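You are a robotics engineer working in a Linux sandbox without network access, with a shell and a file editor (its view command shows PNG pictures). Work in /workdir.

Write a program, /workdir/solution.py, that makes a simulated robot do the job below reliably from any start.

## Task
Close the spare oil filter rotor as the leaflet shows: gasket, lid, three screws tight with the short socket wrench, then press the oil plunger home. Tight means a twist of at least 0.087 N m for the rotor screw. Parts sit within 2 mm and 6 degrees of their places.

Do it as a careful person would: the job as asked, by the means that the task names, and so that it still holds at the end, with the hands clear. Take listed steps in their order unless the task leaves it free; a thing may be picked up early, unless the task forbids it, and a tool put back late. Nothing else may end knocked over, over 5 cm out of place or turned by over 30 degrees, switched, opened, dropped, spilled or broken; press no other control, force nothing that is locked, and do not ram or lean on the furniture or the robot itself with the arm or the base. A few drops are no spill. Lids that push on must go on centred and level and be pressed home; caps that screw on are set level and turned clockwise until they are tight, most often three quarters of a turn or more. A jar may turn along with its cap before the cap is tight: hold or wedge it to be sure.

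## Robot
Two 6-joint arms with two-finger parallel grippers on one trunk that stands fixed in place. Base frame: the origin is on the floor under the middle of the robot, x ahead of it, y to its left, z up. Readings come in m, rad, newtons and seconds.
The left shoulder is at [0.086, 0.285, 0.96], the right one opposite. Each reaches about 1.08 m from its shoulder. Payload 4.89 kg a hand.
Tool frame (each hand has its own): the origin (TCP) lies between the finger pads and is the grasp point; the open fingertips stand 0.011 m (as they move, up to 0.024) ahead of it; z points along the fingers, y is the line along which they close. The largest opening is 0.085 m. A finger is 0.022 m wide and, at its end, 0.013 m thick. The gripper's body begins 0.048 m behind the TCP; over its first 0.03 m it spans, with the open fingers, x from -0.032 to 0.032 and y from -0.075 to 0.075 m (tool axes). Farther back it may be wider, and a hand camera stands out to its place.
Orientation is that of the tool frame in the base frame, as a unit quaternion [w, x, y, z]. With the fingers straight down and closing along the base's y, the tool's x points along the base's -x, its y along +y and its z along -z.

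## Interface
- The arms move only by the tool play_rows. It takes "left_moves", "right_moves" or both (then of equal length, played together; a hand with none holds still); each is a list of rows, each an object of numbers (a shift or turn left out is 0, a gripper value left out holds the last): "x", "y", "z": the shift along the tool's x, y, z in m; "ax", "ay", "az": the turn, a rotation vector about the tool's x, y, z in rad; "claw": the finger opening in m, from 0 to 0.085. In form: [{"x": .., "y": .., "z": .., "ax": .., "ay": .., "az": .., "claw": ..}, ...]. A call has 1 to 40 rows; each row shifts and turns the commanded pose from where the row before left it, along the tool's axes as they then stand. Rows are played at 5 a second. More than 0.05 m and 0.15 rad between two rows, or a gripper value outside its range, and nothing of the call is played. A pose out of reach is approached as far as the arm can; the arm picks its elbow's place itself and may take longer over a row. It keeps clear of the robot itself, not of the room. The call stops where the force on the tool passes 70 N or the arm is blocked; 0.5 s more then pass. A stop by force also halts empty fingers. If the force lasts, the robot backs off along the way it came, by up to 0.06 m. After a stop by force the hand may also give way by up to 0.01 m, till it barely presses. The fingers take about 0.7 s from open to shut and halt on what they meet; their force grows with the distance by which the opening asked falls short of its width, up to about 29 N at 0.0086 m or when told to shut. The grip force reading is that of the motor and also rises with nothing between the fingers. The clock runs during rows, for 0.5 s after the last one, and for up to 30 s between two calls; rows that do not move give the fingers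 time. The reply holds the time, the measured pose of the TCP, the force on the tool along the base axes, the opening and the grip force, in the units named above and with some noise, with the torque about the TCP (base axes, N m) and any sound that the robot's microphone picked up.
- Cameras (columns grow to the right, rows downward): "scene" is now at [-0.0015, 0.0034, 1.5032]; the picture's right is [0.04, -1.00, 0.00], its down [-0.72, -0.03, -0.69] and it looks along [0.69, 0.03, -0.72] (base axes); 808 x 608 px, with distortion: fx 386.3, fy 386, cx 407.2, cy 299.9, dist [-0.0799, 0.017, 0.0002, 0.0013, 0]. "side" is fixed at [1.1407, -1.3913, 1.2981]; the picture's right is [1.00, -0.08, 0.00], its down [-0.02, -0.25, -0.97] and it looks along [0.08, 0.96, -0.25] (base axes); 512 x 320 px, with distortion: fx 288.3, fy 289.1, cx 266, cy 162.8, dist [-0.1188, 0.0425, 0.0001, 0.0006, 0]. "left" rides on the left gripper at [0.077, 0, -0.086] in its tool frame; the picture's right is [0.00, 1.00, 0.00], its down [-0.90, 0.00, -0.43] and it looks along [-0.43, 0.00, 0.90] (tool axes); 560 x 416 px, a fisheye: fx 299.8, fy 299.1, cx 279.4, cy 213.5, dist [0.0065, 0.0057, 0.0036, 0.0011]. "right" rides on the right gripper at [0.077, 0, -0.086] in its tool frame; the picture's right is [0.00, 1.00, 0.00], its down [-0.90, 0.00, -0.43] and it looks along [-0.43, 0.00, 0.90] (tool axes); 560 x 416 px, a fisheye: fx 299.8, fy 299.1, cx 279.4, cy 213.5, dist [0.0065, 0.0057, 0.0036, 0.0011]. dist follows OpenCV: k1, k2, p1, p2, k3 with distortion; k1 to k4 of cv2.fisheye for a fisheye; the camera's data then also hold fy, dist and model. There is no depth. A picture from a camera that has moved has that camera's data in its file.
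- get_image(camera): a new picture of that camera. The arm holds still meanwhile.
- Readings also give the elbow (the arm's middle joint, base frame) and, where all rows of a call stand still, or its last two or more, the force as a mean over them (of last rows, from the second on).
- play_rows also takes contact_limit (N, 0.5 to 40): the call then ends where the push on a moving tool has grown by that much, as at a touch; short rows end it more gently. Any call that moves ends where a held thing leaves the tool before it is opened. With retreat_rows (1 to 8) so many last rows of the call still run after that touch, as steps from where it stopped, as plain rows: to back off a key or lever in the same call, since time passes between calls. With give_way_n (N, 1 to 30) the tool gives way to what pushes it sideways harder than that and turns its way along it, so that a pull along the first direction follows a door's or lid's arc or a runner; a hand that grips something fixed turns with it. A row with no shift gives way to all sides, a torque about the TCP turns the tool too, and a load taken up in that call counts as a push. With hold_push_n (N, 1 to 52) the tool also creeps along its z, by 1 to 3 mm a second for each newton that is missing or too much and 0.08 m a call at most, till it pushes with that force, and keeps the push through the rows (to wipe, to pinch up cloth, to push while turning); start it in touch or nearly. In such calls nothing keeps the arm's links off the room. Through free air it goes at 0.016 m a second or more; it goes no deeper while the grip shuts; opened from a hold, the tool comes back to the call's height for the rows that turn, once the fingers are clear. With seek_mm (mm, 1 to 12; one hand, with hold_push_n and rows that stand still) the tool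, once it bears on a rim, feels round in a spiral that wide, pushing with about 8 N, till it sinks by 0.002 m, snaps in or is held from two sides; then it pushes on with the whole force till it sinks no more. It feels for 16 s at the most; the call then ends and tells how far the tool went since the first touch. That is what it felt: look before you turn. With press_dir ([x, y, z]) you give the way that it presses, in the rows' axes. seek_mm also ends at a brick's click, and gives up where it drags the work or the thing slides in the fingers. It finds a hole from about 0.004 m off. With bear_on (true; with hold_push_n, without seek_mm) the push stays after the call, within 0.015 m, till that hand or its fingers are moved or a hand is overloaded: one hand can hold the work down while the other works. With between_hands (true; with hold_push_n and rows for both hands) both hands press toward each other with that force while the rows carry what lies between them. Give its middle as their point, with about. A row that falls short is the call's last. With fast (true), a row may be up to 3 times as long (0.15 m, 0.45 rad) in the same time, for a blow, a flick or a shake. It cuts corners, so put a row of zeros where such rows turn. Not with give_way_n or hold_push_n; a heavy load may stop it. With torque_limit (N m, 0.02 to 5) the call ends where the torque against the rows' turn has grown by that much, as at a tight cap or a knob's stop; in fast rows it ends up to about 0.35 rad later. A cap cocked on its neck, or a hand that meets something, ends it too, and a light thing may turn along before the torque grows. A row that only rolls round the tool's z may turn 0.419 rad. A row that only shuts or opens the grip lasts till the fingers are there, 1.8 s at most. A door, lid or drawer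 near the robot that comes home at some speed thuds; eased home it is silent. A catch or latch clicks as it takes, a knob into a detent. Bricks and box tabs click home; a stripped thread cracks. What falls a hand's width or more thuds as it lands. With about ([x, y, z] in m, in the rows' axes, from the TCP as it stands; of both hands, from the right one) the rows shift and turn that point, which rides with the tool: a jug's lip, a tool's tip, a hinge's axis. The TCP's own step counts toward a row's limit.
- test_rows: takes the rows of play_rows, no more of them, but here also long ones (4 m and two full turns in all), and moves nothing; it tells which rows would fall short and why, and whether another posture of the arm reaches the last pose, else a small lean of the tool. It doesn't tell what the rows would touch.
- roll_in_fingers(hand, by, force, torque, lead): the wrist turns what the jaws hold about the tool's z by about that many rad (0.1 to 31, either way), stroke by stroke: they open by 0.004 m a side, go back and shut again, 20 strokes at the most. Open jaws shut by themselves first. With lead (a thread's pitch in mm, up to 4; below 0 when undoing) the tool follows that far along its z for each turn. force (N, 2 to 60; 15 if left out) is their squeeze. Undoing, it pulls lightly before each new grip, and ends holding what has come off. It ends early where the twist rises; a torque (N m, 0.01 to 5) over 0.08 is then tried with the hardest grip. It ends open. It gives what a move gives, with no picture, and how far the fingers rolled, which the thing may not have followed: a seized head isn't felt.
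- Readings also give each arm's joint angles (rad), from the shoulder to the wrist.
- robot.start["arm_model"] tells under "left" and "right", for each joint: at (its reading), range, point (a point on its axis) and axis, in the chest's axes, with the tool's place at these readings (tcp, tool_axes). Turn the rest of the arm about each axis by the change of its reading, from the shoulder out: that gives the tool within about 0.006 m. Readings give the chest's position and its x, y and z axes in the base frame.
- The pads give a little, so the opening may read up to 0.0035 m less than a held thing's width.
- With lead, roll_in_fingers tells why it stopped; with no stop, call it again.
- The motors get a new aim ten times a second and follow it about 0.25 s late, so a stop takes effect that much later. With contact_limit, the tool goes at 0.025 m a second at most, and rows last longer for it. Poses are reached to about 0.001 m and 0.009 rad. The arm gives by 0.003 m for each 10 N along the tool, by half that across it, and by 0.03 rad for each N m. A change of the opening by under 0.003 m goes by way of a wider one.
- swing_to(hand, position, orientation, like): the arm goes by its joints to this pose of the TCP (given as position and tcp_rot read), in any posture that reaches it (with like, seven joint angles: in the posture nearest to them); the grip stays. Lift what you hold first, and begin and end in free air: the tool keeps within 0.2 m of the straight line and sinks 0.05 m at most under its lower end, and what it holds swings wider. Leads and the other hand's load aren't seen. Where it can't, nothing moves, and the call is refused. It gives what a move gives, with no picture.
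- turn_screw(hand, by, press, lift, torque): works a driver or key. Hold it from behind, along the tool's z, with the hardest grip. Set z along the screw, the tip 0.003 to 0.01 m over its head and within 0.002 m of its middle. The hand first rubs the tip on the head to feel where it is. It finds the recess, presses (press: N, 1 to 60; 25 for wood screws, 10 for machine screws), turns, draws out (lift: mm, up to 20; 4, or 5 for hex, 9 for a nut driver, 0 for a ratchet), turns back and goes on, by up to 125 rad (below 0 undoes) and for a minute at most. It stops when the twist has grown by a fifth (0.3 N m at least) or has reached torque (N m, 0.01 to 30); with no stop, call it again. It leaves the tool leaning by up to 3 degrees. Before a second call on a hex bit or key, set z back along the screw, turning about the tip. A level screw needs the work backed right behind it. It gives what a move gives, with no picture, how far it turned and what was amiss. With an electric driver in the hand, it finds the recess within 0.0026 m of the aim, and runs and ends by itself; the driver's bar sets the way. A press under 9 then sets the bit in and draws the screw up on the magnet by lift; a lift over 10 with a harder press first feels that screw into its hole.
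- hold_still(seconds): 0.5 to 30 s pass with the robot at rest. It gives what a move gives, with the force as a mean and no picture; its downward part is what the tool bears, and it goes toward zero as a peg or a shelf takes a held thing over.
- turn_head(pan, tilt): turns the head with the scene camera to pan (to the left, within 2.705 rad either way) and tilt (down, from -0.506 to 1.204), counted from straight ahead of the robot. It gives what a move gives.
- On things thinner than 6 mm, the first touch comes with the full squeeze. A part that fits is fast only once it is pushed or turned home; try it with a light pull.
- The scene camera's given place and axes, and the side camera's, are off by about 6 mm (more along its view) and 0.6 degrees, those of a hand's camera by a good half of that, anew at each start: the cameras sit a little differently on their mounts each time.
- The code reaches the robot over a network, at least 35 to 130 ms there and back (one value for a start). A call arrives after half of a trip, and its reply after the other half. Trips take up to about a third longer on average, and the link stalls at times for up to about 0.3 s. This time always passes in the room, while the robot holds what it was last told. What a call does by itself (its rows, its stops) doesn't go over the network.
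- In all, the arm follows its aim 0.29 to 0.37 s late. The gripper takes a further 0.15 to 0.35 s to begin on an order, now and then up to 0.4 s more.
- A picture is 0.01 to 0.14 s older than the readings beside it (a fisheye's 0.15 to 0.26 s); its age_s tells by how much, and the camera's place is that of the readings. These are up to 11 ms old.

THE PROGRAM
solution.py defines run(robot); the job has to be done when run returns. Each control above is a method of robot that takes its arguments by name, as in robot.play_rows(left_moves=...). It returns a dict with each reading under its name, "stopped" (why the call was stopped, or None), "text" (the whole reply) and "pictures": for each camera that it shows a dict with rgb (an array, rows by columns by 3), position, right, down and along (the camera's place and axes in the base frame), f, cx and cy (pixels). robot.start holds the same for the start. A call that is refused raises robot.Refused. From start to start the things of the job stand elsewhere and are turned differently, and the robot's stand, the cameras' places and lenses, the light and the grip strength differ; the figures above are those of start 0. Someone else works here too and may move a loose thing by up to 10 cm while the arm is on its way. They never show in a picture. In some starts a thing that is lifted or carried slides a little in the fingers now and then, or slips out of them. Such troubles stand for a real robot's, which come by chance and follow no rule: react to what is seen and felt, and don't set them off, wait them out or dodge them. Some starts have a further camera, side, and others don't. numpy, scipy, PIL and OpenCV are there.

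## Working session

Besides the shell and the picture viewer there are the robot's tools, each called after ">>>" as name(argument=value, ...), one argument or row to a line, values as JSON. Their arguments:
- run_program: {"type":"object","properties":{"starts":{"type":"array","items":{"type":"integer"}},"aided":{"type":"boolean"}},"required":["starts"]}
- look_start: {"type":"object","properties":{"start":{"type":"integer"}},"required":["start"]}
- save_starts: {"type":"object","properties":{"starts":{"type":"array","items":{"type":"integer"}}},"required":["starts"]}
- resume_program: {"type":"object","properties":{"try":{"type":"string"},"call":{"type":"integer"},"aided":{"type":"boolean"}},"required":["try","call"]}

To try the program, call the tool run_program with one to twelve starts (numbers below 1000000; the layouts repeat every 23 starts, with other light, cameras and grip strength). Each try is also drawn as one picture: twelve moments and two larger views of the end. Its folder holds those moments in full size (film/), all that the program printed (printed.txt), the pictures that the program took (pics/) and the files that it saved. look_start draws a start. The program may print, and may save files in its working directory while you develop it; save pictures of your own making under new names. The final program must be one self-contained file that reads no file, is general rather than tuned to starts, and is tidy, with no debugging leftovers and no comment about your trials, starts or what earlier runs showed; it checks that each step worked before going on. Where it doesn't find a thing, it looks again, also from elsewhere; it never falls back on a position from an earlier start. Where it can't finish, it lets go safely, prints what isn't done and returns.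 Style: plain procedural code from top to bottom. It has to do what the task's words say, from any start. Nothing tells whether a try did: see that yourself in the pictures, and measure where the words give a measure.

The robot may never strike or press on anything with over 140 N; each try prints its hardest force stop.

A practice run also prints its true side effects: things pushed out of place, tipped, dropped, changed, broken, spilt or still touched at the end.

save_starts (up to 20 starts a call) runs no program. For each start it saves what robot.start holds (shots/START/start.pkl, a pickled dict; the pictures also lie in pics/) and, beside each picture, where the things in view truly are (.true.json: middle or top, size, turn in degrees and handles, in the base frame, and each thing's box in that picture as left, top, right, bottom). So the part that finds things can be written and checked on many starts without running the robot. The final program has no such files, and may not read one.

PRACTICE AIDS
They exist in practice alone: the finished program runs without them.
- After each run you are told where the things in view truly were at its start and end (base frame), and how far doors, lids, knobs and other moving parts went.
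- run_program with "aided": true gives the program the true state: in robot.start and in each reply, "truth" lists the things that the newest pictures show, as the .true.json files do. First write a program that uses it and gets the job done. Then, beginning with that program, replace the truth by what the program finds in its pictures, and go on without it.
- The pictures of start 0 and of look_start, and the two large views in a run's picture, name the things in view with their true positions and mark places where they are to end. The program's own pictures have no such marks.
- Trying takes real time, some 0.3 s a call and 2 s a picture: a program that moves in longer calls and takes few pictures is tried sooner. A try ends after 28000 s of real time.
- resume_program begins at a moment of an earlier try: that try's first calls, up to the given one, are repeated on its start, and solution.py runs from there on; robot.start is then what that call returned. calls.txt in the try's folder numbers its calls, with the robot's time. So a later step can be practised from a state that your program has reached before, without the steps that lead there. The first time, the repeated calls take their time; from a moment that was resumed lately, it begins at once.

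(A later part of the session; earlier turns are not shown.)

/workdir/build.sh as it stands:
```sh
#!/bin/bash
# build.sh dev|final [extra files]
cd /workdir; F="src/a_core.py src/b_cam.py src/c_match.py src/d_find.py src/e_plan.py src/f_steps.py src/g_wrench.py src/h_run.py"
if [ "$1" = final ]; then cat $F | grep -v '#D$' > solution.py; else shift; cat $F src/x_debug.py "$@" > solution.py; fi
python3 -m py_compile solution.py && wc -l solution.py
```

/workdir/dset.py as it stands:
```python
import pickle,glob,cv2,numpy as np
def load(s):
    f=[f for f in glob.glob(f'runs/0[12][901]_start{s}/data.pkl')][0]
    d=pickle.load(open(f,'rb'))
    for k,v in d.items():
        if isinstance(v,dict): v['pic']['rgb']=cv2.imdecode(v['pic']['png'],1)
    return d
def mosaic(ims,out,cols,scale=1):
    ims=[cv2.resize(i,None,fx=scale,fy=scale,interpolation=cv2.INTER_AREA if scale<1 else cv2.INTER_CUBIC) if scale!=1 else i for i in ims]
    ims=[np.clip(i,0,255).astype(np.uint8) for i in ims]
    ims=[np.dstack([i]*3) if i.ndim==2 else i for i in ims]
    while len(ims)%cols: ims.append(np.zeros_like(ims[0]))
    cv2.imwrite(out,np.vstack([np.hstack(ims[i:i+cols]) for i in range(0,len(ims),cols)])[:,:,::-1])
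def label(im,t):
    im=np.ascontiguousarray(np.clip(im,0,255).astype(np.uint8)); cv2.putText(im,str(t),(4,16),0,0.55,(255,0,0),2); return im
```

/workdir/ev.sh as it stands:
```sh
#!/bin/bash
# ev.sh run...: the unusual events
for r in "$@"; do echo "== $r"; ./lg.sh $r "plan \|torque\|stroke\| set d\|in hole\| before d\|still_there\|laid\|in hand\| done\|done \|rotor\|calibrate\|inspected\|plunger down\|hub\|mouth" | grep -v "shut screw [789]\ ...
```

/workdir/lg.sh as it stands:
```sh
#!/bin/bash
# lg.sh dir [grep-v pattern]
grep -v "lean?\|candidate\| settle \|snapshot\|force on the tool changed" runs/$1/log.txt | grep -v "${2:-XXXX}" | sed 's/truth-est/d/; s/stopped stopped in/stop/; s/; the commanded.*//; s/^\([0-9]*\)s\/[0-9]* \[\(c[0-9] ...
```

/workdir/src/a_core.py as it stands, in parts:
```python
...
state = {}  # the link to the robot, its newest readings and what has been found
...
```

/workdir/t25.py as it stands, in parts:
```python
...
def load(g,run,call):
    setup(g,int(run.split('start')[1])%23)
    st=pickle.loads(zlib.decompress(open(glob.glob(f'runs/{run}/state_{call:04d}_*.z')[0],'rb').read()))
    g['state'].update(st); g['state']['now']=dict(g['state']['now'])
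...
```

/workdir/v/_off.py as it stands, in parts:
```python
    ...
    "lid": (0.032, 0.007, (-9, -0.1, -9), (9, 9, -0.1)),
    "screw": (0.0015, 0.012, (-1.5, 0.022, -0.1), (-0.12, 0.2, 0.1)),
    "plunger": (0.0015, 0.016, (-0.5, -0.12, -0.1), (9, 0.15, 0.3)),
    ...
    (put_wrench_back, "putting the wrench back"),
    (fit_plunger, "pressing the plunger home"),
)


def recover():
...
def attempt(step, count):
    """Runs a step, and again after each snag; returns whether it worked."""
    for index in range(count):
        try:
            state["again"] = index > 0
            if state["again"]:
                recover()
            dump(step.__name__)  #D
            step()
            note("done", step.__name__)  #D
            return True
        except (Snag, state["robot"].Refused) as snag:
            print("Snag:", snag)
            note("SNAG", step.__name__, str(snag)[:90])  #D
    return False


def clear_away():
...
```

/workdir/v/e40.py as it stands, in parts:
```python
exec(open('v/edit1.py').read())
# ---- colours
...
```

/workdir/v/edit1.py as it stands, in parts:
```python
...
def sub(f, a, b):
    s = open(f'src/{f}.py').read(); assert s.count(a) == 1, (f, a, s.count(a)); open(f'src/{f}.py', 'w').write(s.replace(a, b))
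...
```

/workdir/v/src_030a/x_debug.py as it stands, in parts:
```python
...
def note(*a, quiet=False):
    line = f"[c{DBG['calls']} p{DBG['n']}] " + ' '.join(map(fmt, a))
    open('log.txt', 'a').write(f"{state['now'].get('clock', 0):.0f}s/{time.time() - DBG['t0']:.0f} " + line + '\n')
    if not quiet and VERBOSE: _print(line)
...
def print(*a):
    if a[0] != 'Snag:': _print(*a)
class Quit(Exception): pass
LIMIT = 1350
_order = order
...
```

```bash
cd /workdir; cat > v/e41.py <<'EOF'
exec(open('v/edit1.py').read())
sub('d_find','(-1.5, 0.022, -0.1), (-0.12, 0.2, 0.1)','(-1.5, 0.0, -0.12), (0.2, 0.22, 0.1)')
EOF
python3 v/e41.py; cat v/edit1.py; ls runs | tail -40 | tr '\n' ' '; (C=s python3 t31.py 028_start58 029_start29 & C=s python3 t31.py 030_start58 030_start69; wait)
```

```text
import re
def sub(f, a, b):
    s = open(f'src/{f}.py').read(); assert s.count(a) == 1, (f, a, s.count(a)); open(f'src/{f}.py', 'w').write(s.replace(a, b))
def fn(f, name, new):
    s = open(f'src/{f}.py').read(); m = re.search(rf'^def {name}\(.*?(?=^\S|\Z)', s.replace('\n)', '\n '), re.S | re.M)
    m = re.compile(rf'^def {name}\(.*\n(?:(?:[ \t].*)?\n)*', re.M).search(s); assert m, name
    old = m.group(0); tail = old[len(old.rstrip('\n')):]
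    open(f'src/{f}.py', 'w').write(s[:m.start()] + (new.strip('\n') + tail if new else '') + s[m.end():])
026_start5 026_start6 026_start7 026_start8 026_start9 027_start0 027_start6 028_start46 028_start47 028_start49 028_start53 028_start55 028_start56 028_start58 028_start59 028_start61 028_start62 028_start64 028_start68 029_start23 029_start24 029_start25 029_start26 029_start27 029_start28 029_start29 029_start30 029_start31 029_start32 029_start33 029_start34 030_start47 030_start56 030_start58 030_start61 030_start62 030_start68 031_start69 031_start70 031_start76 028_start58 21 12s g 0.43 0.5/0.2 | l 0.65 0.8/0.2 | w 0.34 0.4/0.0 | p 0.68 1.0/0.0 | s 0.60 1.0/0.1 [-0.08  0.1   0.01] | s 0.51 1.3/0.1 [-0.92  0.07 -0.01] | s 0.49 0.6/0.1 [-0.41  0.09  0.01] [([0.85, -0.13, 0.744], np.float64(1.0), 0.34)]
030_start58 21 13s g 0.44 0.6/0.2 | l 0.67 1.0/0.2 | w 0.34 0.4/0.0 | p 0.67 0.8/0.0 | s 0.59 0.8/0.1 [-0.09  0.1   0.  ] | s 0.50 1.5/0.1 [-0.91  0.08 -0.01] | s 0.48 0.5/0.1 [-0.4   0.09  0.01] [([0.85, -0.13, 0.744], np.float64(1.0), 0.34)]
029_start29 21 11s g 0.36 0.7/0.2 | l 0.67 0.6/0.2 | w 0.34 1.1/0.0 | p 0.61 1.1/0.2 LEAN30(true 29) | s 0.65 1.0/0.1 [ 0.18  0.09 -0.04] | s 0.64 0.7/0.1 [-0.74  0.09 -0.02] | s 0.58 0.7/0.1 [-1.04  0.08 -0.03] [([0.8, -0.181, 0.744], np.float64(1.0), 0.34)]Traceback (most recent call last):
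  File "/workdir/t31.py", line 12, in <module>
    E=entries(run); setup(g,int(run.split('start')[1])%23); state.update(held={},misses=[]); state['last seen']={}; it=iter(E); LOG.clear(); n=[0]
  File "/workdir/off.py", line 39, in entries
    with open(f'runs/{run}/pics.pkl','rb') as f:
         ~~~~^^^^^^^^^^^^^^^^^^^^^^^^^^^^^
FileNotFoundError: [Errno 2] No such file or directory: 'runs/030_start69/pics.pkl'
```

```bash
cd /workdir; cat > v/e42.py <<'EOF'
exec(open('v/edit1.py').read())
sub('d_find','(-1.5, 0.0, -0.12), (0.2, 0.22, 0.1)','(-1.5, 0.022, -0.1), (0.45, 0.2, 0.1)')
EOF
python3 v/e42.py; cat t34.py; cat off.py; du -sh runs; df -h /workdir | tail -1
```

```text
# features of true and false small-part candidates
from t25 import *
g=build(*ALL); g['note']=lambda *a,**k:None; S=g['state']
import multiprocessing as mp
def one(c):
    load(g,c['run'],c['call']); S['misses']=[]; kind=c['kind']; e=E(c['run'])
    views=[view(g,e[i]) for i in range(c['n'],c['n']+c.get('k',3))]; T=[]
    if c.get('fitted'): S['parts']=[p for p in S['parts'] if p['kind']!='screw' or p.get('fitted')]
    for v in e[c['n']:c['n']+c.get('k',3)]:
        T+=[t for t in v['truth'] if t['name']==NAMES[kind]]
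    out=[]
    for p in g['likely_parts'](kind,views,g['TILTS'][kind],None if c.get('k') else S['rotor'][0]+c['frm']):
        m=g['middle'](p); t=[t for t in T if g['gap'](m,t['centre'])<.005]
        if p['fit']<0.26 and not t: continue
        head=p['origin']+p['axes'][:,2]*(0.012 if kind=='screw' else 0.016)
        core=np.vstack([g['colours'](view(g,e[0]) if 0 else v,head+0.0015*g['heading'](g['THIRDS'])[None]) for v in p['views']])
        ring=np.vstack([g['colours'](v,m+0.011*g['heading'](np.arange(12)*np.pi/6)[None]) for v in p['views']])
        out.append(dict(run=c['run'],n=c['n'],kind=kind,true=bool(t),fit=p['fit'],bel=bool(g['believable'](p)),stray='stray' in p,tilt=np.degrees(np.arccos(np.clip(p['axes'][2,2],-1,1))),core=np.nanmedian(g['tints'](core),(1,2)),ring=np.nanmedian(g['tints'](ring),(1,2)),place=m-S['rotor'][0],survey=bool(c.get('k')),
            im=np.hstack([crop(g,v,m,16,3) for v in (p['views']*2)[:2]])))
    return out
if __name__=='__main__':
    warnings.simplefilter('ignore')
    C=[c for c in cases() if c['kind'] in ('screw','plunger')]
    call=int(glob.glob('runs/030_start58/state_*fit_screws.z')[-1].split('_')[2]) if 0 else max(int(f.split('state_')[1][:4]) for f in glob.glob('runs/030_start58/state_*fit_screws.z') if int(f.split('state_')[1][:4])<300)
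    for n in (38,65,113): C.append(dict(run='030_start58',call=call,kind='screw',n=n,k=8))
    with mp.Pool(2) as p: R=sum(p.map(one,C,1),[])
    pickle.dump(R,open('v/feat.pkl','wb')); print(len(R))
import sys,pickle,time,warnings,numpy as np,cv2,glob
import dset
from dset import mosaic,label
from scipy.spatial.transform import Rotation
def build(*parts):
    g={}
    src=''.join(open(f'src/{p}.py').read() for p in parts)
    open('v/_off.py','w').write(src)
    exec(compile(src,'v/_off.py','exec'),g); return g
class Fake:
    def get_image(self,camera):
        v=self.v; p,R=v['pose']; q=Rotation.from_matrix(R).as_quat(); h=v['hand']
        return {'pictures':{h:v['pic']},h+'_position':p,h+'_tcp_rot':[q[3],*q[:3]],h+'_gripper_width':v['opening']}
def setup(g,s):
    st=pickle.load(open(f'shots/{s%40}/start.pkl','rb'))
    g['state'].clear(); g['state'].update(robot=Fake(),now=st,arms=st['arm_model'],mount={h:np.zeros(6) for h in('left','right')})
def view(g,v):
    if 'rgb' not in v['pic']: v['pic']['rgb']=cv2.imdecode(v['pic']['png'],1)
    g['state']['robot'].v=v; return g['look'](v['hand'])
def truth(d,name,keys=None):
    out=[]
    for k,v in d.items():
        if isinstance(v,dict) and (keys is None or k.startswith(keys)):
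            for t in v['truth']:
                if t['name']==name and not any(np.linalg.norm(np.array(t['centre'])-u['centre'])<0.003 for u in out): out.append(t)
    return out
def crop(g,v,c,half=20,k=7,outl=(),gain=110):
    uv=g['project'](v,np.array(c)); M=np.array([[-k,0,k*(half+uv[0])],[0,-k,k*(half+uv[1])]])
    im=cv2.warpAffine(np.nan_to_num(v['colour']),M,(2*half*k,2*half*k),flags=cv2.INTER_CUBIC)
    im=np.clip(np.clip(im,0,9)**0.8*gain*1.3,0,255).astype(np.uint8)
    for layers,o,A,col in outl:
        for _,shape in layers:
            for pts,ink in shape:
                q=g['project'](v,o+pts@A.T)@M[:,:2].T+M[:,2]
                cv2.polylines(im,[cv2.convexHull(np.rint(q*16).astype(np.int32))],True,col,1,cv2.LINE_AA,4)
    return im
def entries(run):
    out=[]
    with open(f'runs/{run}/pics.pkl','rb') as f:
        while True:
            try: out.append(pickle.load(f))
            except EOFError: return out
def load_state(g,run,name='state_study_bench.pkl'):
    setup(g,int(run.split('start')[1])); g['state'].update(pickle.load(open(f'runs/{run}/{name}','rb'))); g['note']=lambda *a,**k:None
ALL=('a_core','b_cam','c_match','d_find','e_plan','f_steps','g_wrench')
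2.8G	runs
/dev/vda        252G  4.5G   77G   6% /
```

```bash
cd /workdir; python3 - <<'EOF'
import pickle,numpy as np
np.set_printoptions(precision=2,suppress=True)
R=pickle.load(open('v/feat.pkl','rb'))
S=[r for r in R if r['kind']=='screw']
print(len(S), sum(r['true'] for r in S))
for r in S:
    c=r['core']
    if not r['true'] and r['bel'] and -0.12<c[0]<0.45 and 0.022<c[1]<0.2 and -0.1<c[2]<0.1: print(r['run'],r['n'],round(r['fit'],2),c,r['ring'],r['place'],r['stray'],round(r['tilt']))
print('--- false accepted under both')
for r in S:
    c=r['core']
    if not r['true'] and r['bel'] and -1.5<c[0]<-0.12 and 0.022<c[1]<0.2 and -0.1<c[2]<0.1: print(r['run'],r['n'],round(r['fit'],2),c,r['ring'],r['place'],r['stray'],round(r['tilt']))
EOF
```

```text
227 44
029_start28 74 0.41 [0.05 0.08 0.02] [-0.15 -0.37 -0.13] [-0.04  0.05 -0.05] False 71
029_start28 74 0.37 [0.29 0.09 0.02] [ 0.05 -0.34 -0.12] [-0.04 -0.04 -0.05] False 71
--- false accepted under both
029_start23 32 0.43 [-0.73  0.06 -0.  ] [-0.24  0.01  0.01] [-0.01  0.14 -0.04] False 0
029_start23 32 0.32 [-0.72  0.08  0.02] [-0.54  0.07  0.03] [-0.15  0.   -0.05] False 71
029_start23 32 0.3 [-0.82  0.1   0.03] [-0.46  0.06  0.04] [-0.15  0.05 -0.04] False 0
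029_start24 32 0.35 [-0.13  0.05  0.  ] [-0.01 -0.4  -0.16] [ 0.05 -0.04 -0.05] False 71
029_start25 32 0.46 [-0.9   0.08 -0.  ] [-0.01 -0.01  0.06] [-0.05  0.08 -0.05] False 71
029_start26 62 0.37 [-0.93  0.06 -0.08] [-0.48  0.01 -0.03] [ 0.06  0.01 -0.04] False 100
029_start29 66 0.32 [-0.52  0.03 -0.02] [-0.08  0.02 -0.02] [-0.09  0.13 -0.05] False 100
029_start29 66 0.31 [-0.26  0.07 -0.06] [ 0.06  0.05 -0.12] [ 0.02  0.06 -0.05] False 71
029_start30 33 0.56 [-0.49  0.08 -0.01] [-0.14  0.2  -0.54] [0.02 0.01 0.01] True 71
029_start30 37 0.58 [-0.61  0.1  -0.02] [ 0.01  0.18 -0.49] [0.02 0.   0.01] True 71
030_start58 113 0.39 [-0.77  0.12 -0.08] [-0.28  0.05 -0.02] [ 0.25  0.36 -0.05] False 71
```

```bash
cd /workdir; cat > v/e43.py <<'EOF'
exec(open('v/edit1.py').read())
sub('h_run','''            note("SNAG", step.__name__, str(snag)[:90])  #D
''','''            note("SNAG", step.__name__, str(snag)[:90])  #D
            if len(state["misses"]) > MOST_MISSES:
                break
''')
sub('h_run','''    (fit_plunger, "pressing the plunger home"),
)
''','''    (fit_plunger, "pressing the plunger home"),
)
MOST_MISSES = 24  # after so many grips that found nothing, a part counts as lost
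''')
sub('x_debug','LIMIT = 1350','LIMIT = 1600')
EOF
python3 v/e43.py; ./build.sh dev; cp -r src v/src_032; cat t22.py | head -80
```

```text
1815 solution.py
from off import *
import sys,traceback,os
np.set_printoptions(precision=3,suppress=True,linewidth=200)
g=build(*ALL,'h_run'); LOG=[]
for n in ('note','check','snapshot','dump'): g[n]=lambda *a,**k: LOG.append(a)
globals().update({k:v for k,v in g.items() if not k.startswith('__')})
ST={**pickle.load(open('v/study0.pkl','rb')),**pickle.load(open('v/study1.pkl','rb'))}
class Mock:
    class Refused(Exception): pass
    def __init__(s): s.t=0; s.bad=[]; s.strokes=0
    def hold_still(s,seconds): s.t+=seconds+.5; return dict(stopped=None)
    def play_rows(s,**k):
        out=dict(stopped=None)
        for h in HANDS:
            rows=k.get(h+'_moves')
            if rows is None: continue
            assert 1<=len(rows)<=40,len(rows)
            p,R=pose(h)
            for r in rows:
                d=np.array([r.get(a,0) for a in 'xyz']); w=np.array([r.get('a'+a,0) for a in 'xyz'])
                assert np.linalg.norm(d)<=0.05 and (np.linalg.norm(w)<=0.15 or set(r)=={'az'} and abs(w[2])<0.419),r
                p=p+R@d; R=R@turn(w)
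                if 'claw' in r:
                    fr=sys._getframe(3); out[h+'_gripper_width']=fr.f_locals['grip']['width'] if fr.f_code.co_name=='shut_on' else r['claw']
            q=Rotation.from_matrix(R).as_quat(); out[h+'_position']=p; out[h+'_tcp_rot']=[q[3],*q[:3]]
            if not reachable(h,p,R) and 'draw_tight' not in [f.name for f in traceback.extract_stack()]: s.bad.append((h[0],[f.name for f in traceback.extract_stack()][-6:-3],p.round(2).tolist()))
            out[h+'_wrist_torque']=np.array([0,0,0.2])
        s.t+=0.2*len(k.get("left_moves") or k["right_moves"])+0.7; h="left" if "left_moves" in k else "right"
        if k.get('hold_push_n')==6 and len(k[h+'_moves'])==5: out[h+'_position']=p-0.008*UP
        if 'torque_limit' in k: out['stopped']='torque'
        if sys._getframe(4).f_code.co_name=='fit_plunger' and k.get('contact_limit')==4.0: out['stopped']='touch'; out[h+'_position']=p+0.004*UP
        return out
g['look']=lambda h:dict(hand=h); g['blank_out']=g['silhouette']=lambda *a:None
g['match']=lambda views,layers,poses,*a:(*poses[len(poses)//2 if len(poses)>9 else 0],0.3 if layers is LOOKS['hole'] else 0.6)
g['fit_disc']=lambda views,kind,place,span,axes=None,h=0:(place,state['rotor'][1] if axes is None else axes,0.6)
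g['views_around']=lambda p:[]
LAST={}
_let=g['let_go']
def let(hand):
    p=_let(hand)
    if sys._getframe(1).f_code.co_name=='set_aside': LAST[p['kind']]=dict(p,views=[]); LOG.append(('ASIDE',p['kind']))
    return p
g['let_go']=let
def srch(kind,near=None):
    if kind not in LAST: raise Snag('no '+kind)
    p=LAST.pop(kind); p['origin']=p['origin']+0.004*UP; state['parts'].append(p); return p
g['search']=srch
for s in map(int,sys.argv[2:]) if len(sys.argv)>2 else range(23):
    np.random.seed(s+int(os.environ.get('S',0))); setup(g,s); state.update(ST[s],held={},robot=Mock(),misses=[]); w=[p for p in state['parts'] if p['kind']=='wrench'][0]; state['block']=w['origin'],w['axes']; state['now']=dict(state['now']); state['last seen']={}; t=time.time()
    for p in state['parts']:
        p['views']=[]
        if sys.argv[1]=='lie' and p['kind'] in('screw','plunger'):
            p['origin'],p['axes']=resting(p['kind'],middle(p),p['origin'][2],tipped(np.random.choice([71,100]) if p['kind']=='screw' else 90,np.random.rand()*7))
        if sys.argv[1]=='flip' and p['kind'] in('screw','plunger','lid'):
            p['origin'],p['axes']=resting(p['kind'],middle(p),p['origin'][2],tipped(180,np.random.rand()*7))
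        if sys.argv[1]=='wlie' and p['kind']=='wrench':
            state['heights']=state['heights'].copy(); keep=state['parts']; 
            p['origin'],p['axes']=resting(p['kind'],free_spot(HANDS),TABLE,tipped(90,np.random.rand()*7))
    res=[attempt(step,1) for step,_ in STEPS[1:]]+[attempt(clear_away,1)]
    print(s,''.join('+' if r else '-' for r in res),round(state['robot'].t),round(time.time()-t,1),state['robot'].bad[:2],len(state['robot'].bad),sum(l[0]=='ASIDE' for l in LOG),'asides'); [print('   ',*l) for l in LOG if os.environ.get('V') and l[0] in('plan','ASIDE','set aside')]; LOG.clear()
```

>>> run_program(
  starts=[69,56,58,77],
  aided=true,
)

```text
start 69: the program ran to its end; ended at 982 s after 512 calls; force stops 0; side effects: none; picture: runs/032_start69/film.png
truly, at the start (base frame, m): rotor gasket middle [0.675, 0.23, 0.753], turned -65.0 degrees; rotor lid middle [0.83, 0.254, 0.752], turned -74.0 degrees; rotor screw middle [0.613, 0.144, 0.748], turned -158.0 degrees; rotor screw middle [0.764, -0.12, 0.748], turned 34.0 degrees; rotor screw middle [0.627, 0.026, 0.748], turned 7.0 degrees; oil plunger middle [0.747, -0.076, 0.751], turned -95.0 degrees; short socket wrench middle [0.8, -0.13, 0.807], turned 0.0 degrees; clogged air filter middle [0.79, -0.355, 0.775], turned -90.0 degrees; oil filter leaflet middle [0.957, -0.039, 0.873], turned -94.0 degrees
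truly, at the end (base frame, m): rotor gasket middle [0.735, 0.07, 0.793], turned 30.0 degrees; rotor lid middle [0.735, 0.071, 0.8], turned -90.0 degrees; rotor screw middle [0.763, 0.07, 0.796], turned 119.0 degrees; rotor screw middle [0.721, 0.046, 0.796], turned -7.0 degrees; rotor screw middle [0.721, 0.094, 0.796], turned -118.0 degrees; oil plunger middle [0.735, 0.071, 0.813], turned -66.0 degrees; wing nut middle [0.735, -0.52, 0.851], turned -90.0 degrees; air cleaner cover middle [0.735, -0.52, 0.814], turned -90.0 degrees; clogged air filter middle [0.79, -0.355, 0.775], turned -90.0 degrees; short socket wrench middle [0.8, -0.13, 0.807], turned 8.0 degrees; red scrap tray middle [0.735, -0.705, 0.756], turned -90.0 degrees; air cleaner leaflet middle [0.976, -0.52, 0.873], turned -90.0 degrees
The rotor is closed.
1 snags

start 56: the program ran to its end; ended at 486 s after 276 calls; force stops 0; side effects: none; picture: runs/032_start56/film.png
truly, at the start (base frame, m): rotor gasket middle [0.675, 0.28, 0.753], turned -65.0 degrees; rotor lid middle [0.716, 0.402, 0.752], turned -34.0 degrees; rotor screw middle [0.702, -0.069, 0.748], turned 112.0 degrees; rotor screw middle [0.809, 0.116, 0.748], turned -30.0 degrees; rotor screw middle [0.773, 0.017, 0.748], turned -67.0 degrees; oil plunger middle [0.733, 0.034, 0.751], turned -7.0 degrees; short socket wrench middle [0.8, -0.08, 0.807], turned 0.0 degrees; clogged air filter middle [0.79, -0.305, 0.775], turned -90.0 degrees; wing nut middle [0.735, -0.47, 0.851], turned -90.0 degrees; air cleaner cover middle [0.735, -0.47, 0.814], turned -90.0 degrees; oil filter leaflet middle [0.976, 0.12, 0.873], turned -90.0 degrees
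truly, at the end (base frame, m): rotor gasket middle [0.735, 0.12, 0.793], turned 149.0 degrees; rotor lid middle [0.735, 0.12, 0.8], turned -90.0 degrees; rotor screw middle [0.721, 0.144, 0.8], turned -121.0 degrees; rotor screw middle [0.763, 0.12, 0.8], turned 1.0 degrees; rotor screw middle [0.721, 0.096, 0.8], turned 1.0 degrees; oil plunger middle [0.733, 0.034, 0.751], turned -7.0 degrees; wing nut middle [0.735, -0.47, 0.851], turned -90.0 degrees; air cleaner cover middle [0.735, -0.47, 0.814], turned -90.0 degrees; clogged air filter middle [0.79, -0.305, 0.775], turned -90.0 degrees; red scrap tray middle [0.735, -0.655, 0.756], turned -90.0 degrees; air cleaner leaflet middle [0.976, -0.47, 0.873], turned -90.0 degrees
Not done: tightening the screws, putting the wrench back, pressing the plunger home
10 snags

start 58: the program ran to its end; ended at 854 s after 423 calls; force stops 0; side effects: none; picture: runs/032_start58/film.png
truly, at the start (base frame, m): rotor gasket middle [0.725, 0.23, 0.753], turned -65.0 degrees; rotor lid middle [0.841, 0.279, 0.752], turned -152.0 degrees; rotor screw middle [0.764, -0.111, 0.748], turned -30.0 degrees; rotor screw middle [0.847, -0.02, 0.748], turned 158.0 degrees; rotor screw middle [0.673, 0.118, 0.748], turned -49.0 degrees; oil plunger middle [0.887, 0.01, 0.751], turned 5.0 degrees; short socket wrench middle [0.85, -0.13, 0.807], turned 0.0 degrees; clogged air filter middle [0.84, -0.355, 0.775], turned -90.0 degrees
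truly, at the end (base frame, m): rotor gasket middle [0.785, 0.07, 0.793], turned 149.0 degrees; rotor lid middle [0.785, 0.071, 0.8], turned 150.0 degrees; rotor screw middle [0.771, 0.094, 0.796], turned -95.0 degrees; rotor screw middle [0.771, 0.046, 0.796], turned -178.0 degrees; rotor screw middle [0.813, 0.07, 0.796], turned -142.0 degrees; oil plunger middle [0.785, 0.071, 0.813], turned 5.0 degrees; wing nut middle [0.785, -0.52, 0.851], turned -90.0 degrees; air cleaner cover middle [0.785, -0.52, 0.814], turned -90.0 degrees; clogged air filter middle [0.84, -0.355, 0.775], turned -90.0 degrees; short socket wrench middle [0.85, -0.13, 0.807], turned 6.0 degrees; red scrap tray middle [0.785, -0.705, 0.756], turned -90.0 degrees; air cleaner leaflet middle [1.026, -0.52, 0.873], turned -90.0 degrees
The rotor is closed.
1 snags

start 77: the program ran to its end; ended at 875 s after 419 calls; force stops 0; side effects: none; picture: runs/032_start77/film.png
truly, at the start (base frame, m): rotor gasket middle [0.675, 0.13, 0.753], turned -65.0 degrees; rotor lid middle [0.795, 0.147, 0.752], turned 8.0 degrees; rotor screw middle [0.631, 0.22, 0.748], turned 118.0 degrees; rotor screw middle [0.647, -0.353, 0.748], turned 152.0 degrees; rotor screw middle [0.733, -0.138, 0.748], turned -131.0 degrees; oil plunger middle [0.777, -0.113, 0.751], turned -23.0 degrees; short socket wrench middle [0.8, -0.23, 0.807], turned 0.0 degrees
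truly, at the end (base frame, m): rotor gasket middle [0.735, -0.029, 0.793], turned 30.0 degrees; rotor lid middle [0.735, -0.029, 0.8], turned 30.0 degrees; rotor screw middle [0.721, -0.054, 0.796], turned 98.0 degrees; rotor screw middle [0.763, -0.03, 0.796], turned 80.0 degrees; rotor screw middle [0.721, -0.006, 0.796], turned 159.0 degrees; oil plunger middle [0.735, -0.029, 0.813], turned 96.0 degrees; wing nut middle [0.735, -0.62, 0.851], turned -90.0 degrees; clogged air filter middle [0.79, -0.455, 0.775], turned -90.0 degrees; air cleaner cover middle [0.735, -0.62, 0.814], turned -90.0 degrees; short socket wrench middle [0.801, -0.23, 0.807], turned 5.0 degrees; air cleaner leaflet middle [0.976, -0.62, 0.873], turned -90.0 degrees
The rotor is closed.
0 snags
```

```bash
cd /workdir; ./lg.sh 032_start56 "plan " | tail -32; ./ev.sh 032_start69 032_start58 032_start77 | grep -v "before d\|set d\| carry \| seek \|inspect " | head -70
```

```text
294 c169p36 SNAG tighten_screws a screw is out of the wrench's reach
311 c179p38 inspect wrench [-6.55,0.01,24.51] -1.7189 0.49
311 c179p38 check wrench inspected d [-1.68,-13.73,-10.14] tilt 29 yaw -93.0 -7.9 [0.739,-0.023,0.892]
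313 c180p38 SNAG tighten_screws a screw is out of the wrench's reach
330 c190p40 inspect wrench [0.6842,-0.0034,1.037] 0.4297 0.52
330 c190p40 check wrench inspected d [-1.53,-13.89,-9.55] tilt 30 yaw -93.0 -7.5 [0.736,-0.039,0.91]
332 c191p40 SNAG tighten_screws a screw is out of the wrench's reach
349 c201p42 inspect wrench [-10.47,0.01,4.01] -4.8701 0.48
349 c201p42 check wrench inspected d [-1.77,-14.97,-9.32] tilt 31 yaw -95.0 -11.0 [0.742,-0.036,0.908]
351 c202p42 SNAG tighten_screws a screw is out of the wrench's reach
368 c212p44 inspect wrench [-1.25,-0.0,-0.44] -1.0313 0.47
368 c212p44 check wrench inspected d [-2.4,-14.9,-9.46] tilt 31 yaw -95.0 -11.9 [0.736,-0.042,0.91]
370 c213p44 SNAG tighten_screws a screw is out of the wrench's reach
387 c223p46 inspect wrench [1.11,0.0,-0.14] 1.0313 0.45
387 c223p46 check wrench inspected d [-2.29,-13.91,-9.76] tilt 30 yaw -95.0 -10.9 [0.735,-0.042,0.91]
389 c224p46 SNAG tighten_screws a screw is out of the wrench's reach
406 c234p48 inspect wrench [-1.49,0.01,-0.04] -0.8594 0.47
406 c234p48 check wrench inspected d [-2.81,-14.3,-10.64] tilt 31 yaw -96.0 -11.9 [0.737,-0.039,0.91]
408 c235p48 SNAG tighten_screws a screw is out of the wrench's reach
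425 c245p50 inspect wrench [-0.75,-0.0,0.02] -0.4297 0.47
425 c245p50 check wrench inspected d [-2.37,-14.61,-10.43] tilt 31 yaw -95.0 -11.9 [0.736,-0.041,0.909]
427 c246p50 SNAG tighten_screws a screw is out of the wrench's reach
444 c256p52 inspect wrench [1.58,-0.0,-0.09] 0.7735 0.46
444 c256p52 check wrench inspected d [-1.63,-13.73,-10.44] tilt 31 yaw -95.0 -11.5 [0.735,-0.039,0.911]
446 c257p52 SNAG tighten_screws a screw is out of the wrench's reach
463 c267p54 inspect wrench [-4.68,-0.03,2.41] -2.0053 0.5
463 c267p54 check wrench inspected d [-2.6,-14.86,-9.98] tilt 32 yaw -96.0 -12.9 [0.738,-0.037,0.908]
465 c268p54 SNAG tighten_screws a screw is out of the wrench's reach
465 c268p54 carry wrench 0.935
481 c273p54 set aside wrench [0.738,-0.026,0.74]
486 c276p54 done clear_away
486 c276p54 end
== 032_start69
c81p26 shut lid 21.0 [0.01,0.66,-0.01]
c171p46 search [0.765,-0.1197,0.74] [0.0,0.0,1.0] 0.4591 False
c171p46 found d [-1.04,-0.33,0.15] tilt 0 yaw 34.0 0.0 [0.764,-0.12,0.748]
c225p67 search [0.765,-0.1197,0.74] [0.0,0.0,1.0] 0.4872 False
c225p67 found d [-1.04,-0.28,0.15] tilt 0 yaw 34.0 0.0 [0.764,-0.12,0.748]
c477p77 sound ['heard: snap']
c482p78 plunger pressed False -0.7
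c484p79 SNAG fit_plunger the plunger is not home
c497p80 sound ['heard: pop']
c501p80 sound ['heard: snap']
c507p81 plunger pressed True -0.8
c512p82 end
== 032_start58
c152p33 SNAG fit_screws stopped in row 1 (left hand): the held thing left the tool
c176p39 search [0.8502,-0.0174,0.74] [0.0,0.0,1.0] 0.479 False
c176p39 found d [-0.18,-0.57,0.15] tilt 0 yaw 150.0 0.0 [0.85,-0.018,0.748]
c206p42 shut wrench 9.0 [1.11,0.26,-0.21]
c412p49 sound ['heard: snap']
c418p50 plunger pressed True -0.7
c423p51 end
== 032_start77
c408p43 sound ['heard: snap']
c414p44 plunger pressed True -0.9
c419p45 end
```

```bash
cd /workdir; ./lg.sh 032_start56 | sed -n '/done fit_screws/,/c180/p' | cut -c1-170; cat t23.py; python3 t23.py out 032_start56:32 032_start56:33 032_start56:35 032_start56:37 032_start56:39 032_start56:41
```

```text
260 c151p33 done fit_screws
260 c151p33 plan wrench right fit room 7.0 tool [-0.02,-1.0,0.0] [0.0,0.0,-1.0]
265 c155p34 still_there wrench [0.9,0.76] 0.39
265 c155p34 check wrench before d [-0.12,1.1,0.0] tilt 0 yaw 0.0 88.8 [0.8,-0.08,0.807]
279 c161p34 shut wrench 8.8 [0.39,-0.29,-0.2]
292 c168p36 inspect wrench [15.14,0.11,24.07] -9.2817 0.27
292 c168p36 check wrench inspected d [0.39,2.61,-26.46] tilt 29 yaw -93.0 -6.9 [0.715,-0.006,0.875]
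294 c169p36 SNAG tighten_screws a screw is out of the wrench's reach
311 c179p38 inspect wrench [-6.55,0.01,24.51] -1.7189 0.49
311 c179p38 check wrench inspected d [-1.68,-13.73,-10.14] tilt 29 yaw -93.0 -7.9 [0.739,-0.023,0.892]
313 c180p38 SNAG tighten_screws a screw is out of the wrench's reach
import sys; from off import *
# t23.py out run:idx[:x0,y0,x1,y1[:scale]] ...   (idx = p-1)
ims=[]; C={}
for a in sys.argv[2:]:
    f=a.split(':'); E=C.setdefault(f[0],None) or entries(f[0]); C[f[0]]=E
    im=cv2.imdecode(E[int(f[1])]['pic']['png'],1)
    if len(f)>2: x0,y0,x1,y1=map(int,f[2].split(',')); im=im[y0:y1,x0:x1]
    k=float(f[3]) if len(f)>3 else 1; im=cv2.resize(im,None,fx=k,fy=k,interpolation=cv2.INTER_CUBIC)
    ims.append(im)
rows=[[]]
for im in ims:
    if sum(i.shape[1] for i in rows[-1])+im.shape[1]>1700: rows.append([])
    rows[-1].append(im)
R=[]
for r in rows:
    h=max(i.shape[0] for i in r); R.append(np.hstack([np.pad(i,((0,h-i.shape[0]),(0,0),(0,0))) for i in r]))
w=max(r.shape[1] for r in R)
cv2.imwrite(f'v/{sys.argv[1]}.png',np.vstack([np.pad(r,((0,0),(0,w-r.shape[1]),(0,0))) for r in R])[...,::-1])
```

View /workdir/v/out.png

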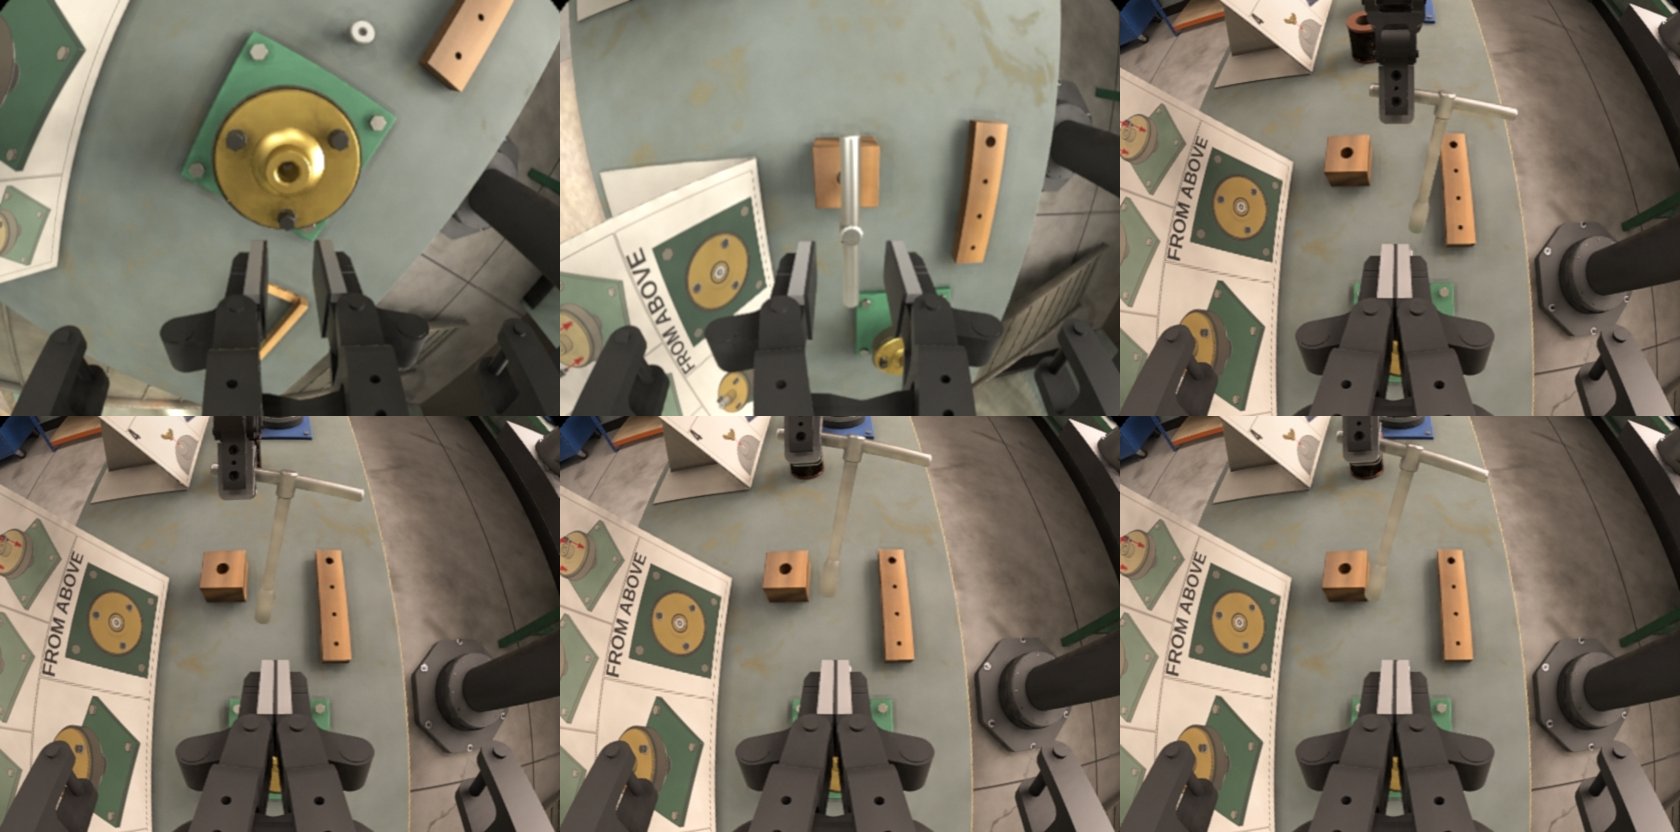

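```bash
cd /workdir; for r in runs/02[4-9]* runs/03*; do l=$(grep -h "inspect wrench" $r/log.txt 2>/dev/null | head -4 | sed 's/.*inspect wrench //' | tr '\n' '|'); n=$(grep -c "left the tool\|has left the fingers" $r/log.txt 2>/dev/null); [ -n "$l" ] && echo "$(basename $r) slips=$n $l"; done | cut -c1-170; cat runs/032_start56/calls.txt | sed -n 160,170p | cut -c1-200;  python3 t23.py out 032_start56:34 032_start56:35:180,60,420,300:2.3 032_start56:43:150,0,390,240:2.3
```

```text
026_start10 slips=0 [-2.69,0.01,1.25] [-0.0,-0.44,0.0] 0.41|[-0.02,-0.4,-2.32] [-0.22,-0.0,0.0] 0.33|[2.52,-0.02,8.28] [-0.0,0.29,0.0] 0.42|[0.0,-0.76,-2.54] [0.15,-0.0,0
026_start11 slips=8 [-1.35,-0.01,1.23] [0.0,-0.15,-0.0] 0.28|[0.01,-0.13,-0.95] [-0.1,0.0,-0.0] 0.22|[-0.1,0.01,7.59] [0.0,0.0,0.0] 0.29|[0.0,-0.15,-1.73] [-0.11,0.0,-0.0
026_start12 slips=0 [0.11,-0.0,1.08] [0.0,0.29,0.0] 0.4|[-0.01,0.13,-1.82] [-0.49,0.0,0.0] 0.37|
026_start13 slips=0 [-2.09,0.01,1.46] [-0.0,-0.15,-0.0] 0.41|[0.01,-0.58,-2.03] [-0.16,0.0,-0.0] 0.34|[-11.87,0.1,-1.43] [-0.05,-5.94,-0.01] 0.35|[-0.01,0.18,-2.08] [-1.6
026_start4 slips=0 [0.36,-0.0,1.51] [0.0,0.15,0.0] 0.41|[0.0,0.98,-1.5] [0.52,-0.0,-0.0] 0.32|[-10.02,0.07,0.86] [-0.04,-5.79,0.01] 0.37|[-0.01,0.42,-1.35] [-0.92,-0.0,0.
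026_start6 slips=2 [-0.99,-0.0,0.87] [-0.0,0.29,-0.0] 0.39|[-0.01,-0.52,-1.47] [-0.01,0.0,0.0] 0.28|[9.15,-0.03,13.51] [0.01,3.73,0.0] 0.39|[-0.01,-0.06,-2.02] [-0.3,0.0,
026_start7 slips=0 [-2.08,0.0,0.57] [0.0,0.0,0.0] 0.38|[-0.0,-0.67,-1.95] [-0.08,0.0,0.0] 0.31|[4.63,0.02,10.09] [0.02,1.77,-0.01] 0.4|[-0.01,-0.56,-1.77] [0.11,0.0,-0.0]
028_start46 slips=2 [0.45,0.0,1.55] -0.1473 0.38|
028_start49 slips=4 [0.01,-0.0,1.69] -0.2947 0.38|
028_start53 slips=0 [-1.99,0.05,12.91] 0.0 0.33|[-0.24,0.0,-0.95] -0.5893 0.35|
028_start55 slips=0 [-1.32,-0.01,10.58] 0.0 0.36|
028_start59 slips=2 [-1.61,0.0,1.57] 0.0 0.36|[-0.82,0.0,0.06] -1.1787 0.32|
028_start64 slips=2 [1.78,-0.0,1.85] 0.0 0.39|
030_start47 slips=2 [1.51,0.01,2.04] 0.2947 0.29|
030_start56 slips=2 [-0.29,-0.0,0.76] 0.2947 0.28|[-0.2,0.0,-0.2] -0.7367 0.24|[4.6,-0.02,10.83] 2.5046 0.3|
030_start61 slips=2 [-1.58,-0.01,10.95] 0.5893 0.38|[-2.41,0.01,0.28] -1.768 0.39|
030_start62 slips=0 [0.76,0.0,-0.04] -0.442 0.32|
030_start68 slips=4 [-0.59,0.0,1.47] 0.442 0.3|
031_start69 slips=0 [-1.95,0.05,10.07] -4.027 0.26|[-2.72,0.0,2.35] 4.0271 0.38|
031_start70 slips=0 [2.46,-0.01,1.98] 0.7367 0.33|[-0.82,0.0,-0.39] -0.442 0.32|
031_start76 slips=0 [0.01,0.0,0.89] 0.0 0.29|
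032_start56 slips=0 [15.14,0.11,24.07] -9.2817 0.27|[-6.55,0.01,24.51] -1.7189 0.49|[0.6842,-0.0034,1.037] 0.4297 0.52|[-10.47,0.01,4.01] -4.8701 0.48|
032_start58 slips=2 [0.33,-0.0,1.91] 0.4297 0.29|
032_start69 slips=0 [-0.16,-0.0,0.91] 0.3438 0.38|
032_start77 slips=0 [1.39,0.01,1.16] -0.0859 0.38|[-1.95,0.0,0.79] -1.1172 0.35|
160 277.4 s play_rows
161 278.9 s play_rows
162 280.4 s play_rows
163 284.7 s play_rows
164 285.9 s play_rows
165 290.2 s play_rows
166 290.2 s get_image
167 292.2 s play_rows
168 292.3 s get_image
169 294.0 s play_rows
170 295.8 s hold_still
```

View /workdir/v/out.png

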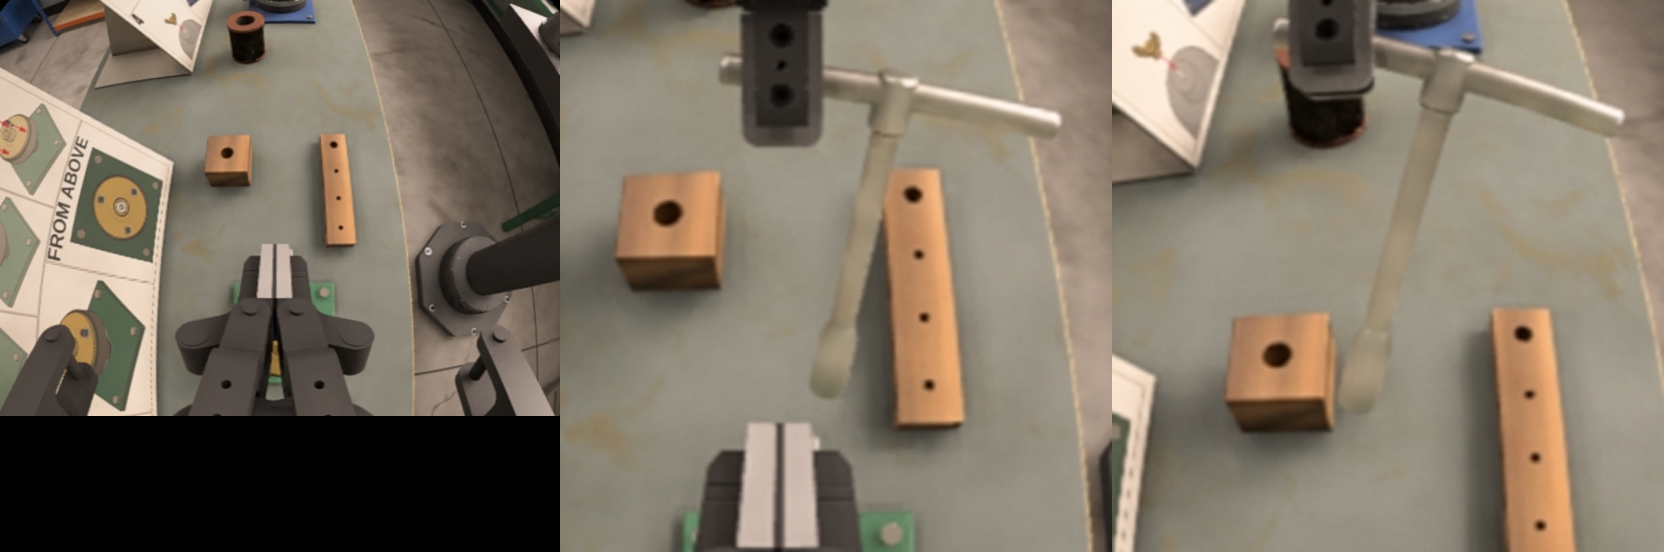

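```bash
cd /workdir; cat src/x_res.py; cat mkres.py; cat src/x_drop.py; cat src/x_state.py | cut -c1-200; ls runs/032_start56 | tr '\n' ' '; ls runs/032_start56/film
```

```text
def entries(path):
    out = []
    with open(path, 'rb') as f:
        while True:
            try: out.append(pickle.load(f))
            except EOFError: return out
class Replay:
    def get_image(self, camera):
        v = self.v; p, R = v['pose']; q = Rotation.from_matrix(R).as_quat(); h = v['hand']
        return {'pictures': {h: dict(v['pic'], rgb=cv2.imdecode(v['pic']['png'], 1))}, h + '_position': p, h + '_tcp_rot': [q[3], *q[:3]], h + '_gripper_width': v['opening']}
def restore(robot, folder, call):
    """State as dumped at this call of an earlier try."""
    import zlib, glob
    global order
    state.update(pickle.loads(zlib.decompress(open(glob.glob(f'/workdir/runs/{folder}/state_{call:04d}_*.z')[0], 'rb').read())))
    E = entries(f'/workdir/runs/{folder}/pics.pkl'); keep, order = order, _order
    state.update(robot=Replay(), now={})
    for p in state['parts']:
        views = []
        for i in p['views']:
            if i < len(E): state['robot'].v = E[i]; views.append(dict(_look(E[i]['hand']), index=i))
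        p['views'] = views
    for held in state['held'].values():
        held['grip'] = GRIPS[held['kind']] if held['grip'] == GRIPS[held['kind']] else STEM_GRIPS[held['kind']]
    order = keep; DBG['calls'] = call; DBG['base'] = 10000
    state.update(robot=robot, now=dict(robot.start)); state['now'].setdefault('chest position', state['chest'])
def go_on(first):
    names = [s.__name__ for s, _ in STEPS]
    for step, words in STEPS[names.index(first):]:
        if not attempt(step, 5): print('Not done:', words); break
    attempt(clear_away, 3)
import sys,pickle,base64,zlib,numpy as np
run,call=sys.argv[1],int(sys.argv[2])
st=pickle.load(open(f'runs/{run}/state_study_bench.pkl','rb'))
E=[]
with open(f'runs/{run}/pics.pkl','rb') as f:
    while True:
        try: E.append(pickle.load(f))
        except EOFError: break
e=[x for x in E if x['call']<=call][-1]
for p in st['parts']: p['views']=[]
st['held']={h:dict(v) for h,v in e['held'].items()}
s0=pickle.load(open(f'shots/{int(run.split("start")[1])%40}/start.pkl','rb'))
st['chest']=s0['chest position']
open('src/x_state.py','w').write('\nBLOB = %r\n'%base64.b85encode(zlib.compress(pickle.dumps(st))).decode())
print(e['call'],st['held'].keys(),st.keys())


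def run(robot):
    state.update(robot=robot, now=dict(robot.start), arms=robot.start["arm_model"], held={}, mount={hand: np.zeros(6) for hand in HANDS})
    state["last seen"] = {}
    rng = np.random.default_rng(int(robot.start['pictures']['scene']['rgb'].sum()) % 100000)
    attempt(study_bench, 2); dump('studied')
    group = rng.random() < 0.5
    def drop(kind, top):
        try:
            hand = pick_up(kind, [])
            goal = (at_height(state['rotor'][0] + (0.028 * heading(rng.choice(THIRDS)) if kind in ('screw', 'wrench') else 0), 0.935), pose(hand)[1])
            f = rng.random() * top
            goal = (pose(hand)[0] + f * (goal[0] - pose(hand)[0]), goal[1])
            move(hand, *goal)
            wide = state['held'][hand]['grip'][0]; state['held'].pop(hand)
            w = rng.normal(size=2) * 0.004
            play(hand, [{'claw': wide, 'x': w[0], 'y': w[1]}] + [{'x': w[0], 'y': w[1]}] * 3 + [{}] * 8)
            n = DBG['n']; views = views_around(goal[0]); state['last seen'][kind] = goal[0]
            known = [middle(p) for p in state['parts']]
            T = [t for t in DBG['truth'] if t['name'] == NAMES[kind]]
            T = [t for t in T if all(np.linalg.norm(k - t['centre']) > 0.004 for k in known + seen)]
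            seen.extend(np.array(t['centre']) for t in T)
            note('DROP', kind, n, 'from', ((goal[0] - state['rotor'][0])[:2] * 1e3).round(), 'to', *[(fmt(((t['centre'] - state['rotor'][0])[:2] * 1e3).round()), t['centre'][2], t['tilt']) for t in T])
            dump('drop_' + kind)
            return views, goal[0], T
        except (Snag, robot.Refused, Quit) as s:
            note('SNAG', kind, str(s)[:80])
            try: recover()
            except Snag: pass
            return None, None, None
    seen = []
    if group:
        attempt(fit_gasket, 3); attempt(fit_lid, 3)
    else:
        for kind in ('gasket', 'lid'):
            for k in range(3):
                views, at, T = drop(kind, 1.0 if k else 0.8)
                if not T or T[0]['tilt'] > 12: break
                found = find(kind, views, 1, region=gap(BENCH, at) < 0.14)
                if not found: break
                state['parts'] += found
    for kind in ('screw', 'screw', 'screw', 'plunger', 'wrench'):
        drop(kind, 1.0 if group else 0.6)
    note('survey', DBG['n']); survey(); dump('end')

BLOB = 'c%1Fsd%Wdyy+80_E~KB!Lv>P7=}?mjUFdYtQmRdplp@LDjG3)HHTFz1dqT&pP}HWu&OIecBwY^uB<!IQPFE=^LaDj9OU@~3&fYV#CcZ4+b$@?9>-*e)c<$M2uf4wC&w78>=ks~_UJjr1+5cI4!iuj$My3u=nm%v;`6Da7o87<P(2DQYoIW)2?;}(DDwpr_>I
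calls.txt film film.png log.txt pics pics.pkl printed.txt solution.py state_0000_study_bench.z state_0049_fit_gasket.z state_0071_fit_lid.z state_0091_fit_screws.z state_0151_tighten_screws.z state_0173_tighten_screws.z state_0184_tighten_screws.z state_0195_tighten_screws.z state_0206_tighten_screws.z state_0217_tighten_screws.z state_0228_tighten_screws.z state_0239_tighten_screws.z state_0250_tighten_screws.z state_0261_tighten_screws.z state_0268_clear_away.z 00_0s.png
01_27s.png
02_44s.png
03_74s.png
04_108s.png
05_138s.png
06_169s.png
07_224s.png
08_279s.png
09_347s.png
10_406s.png
11_486s.png
```

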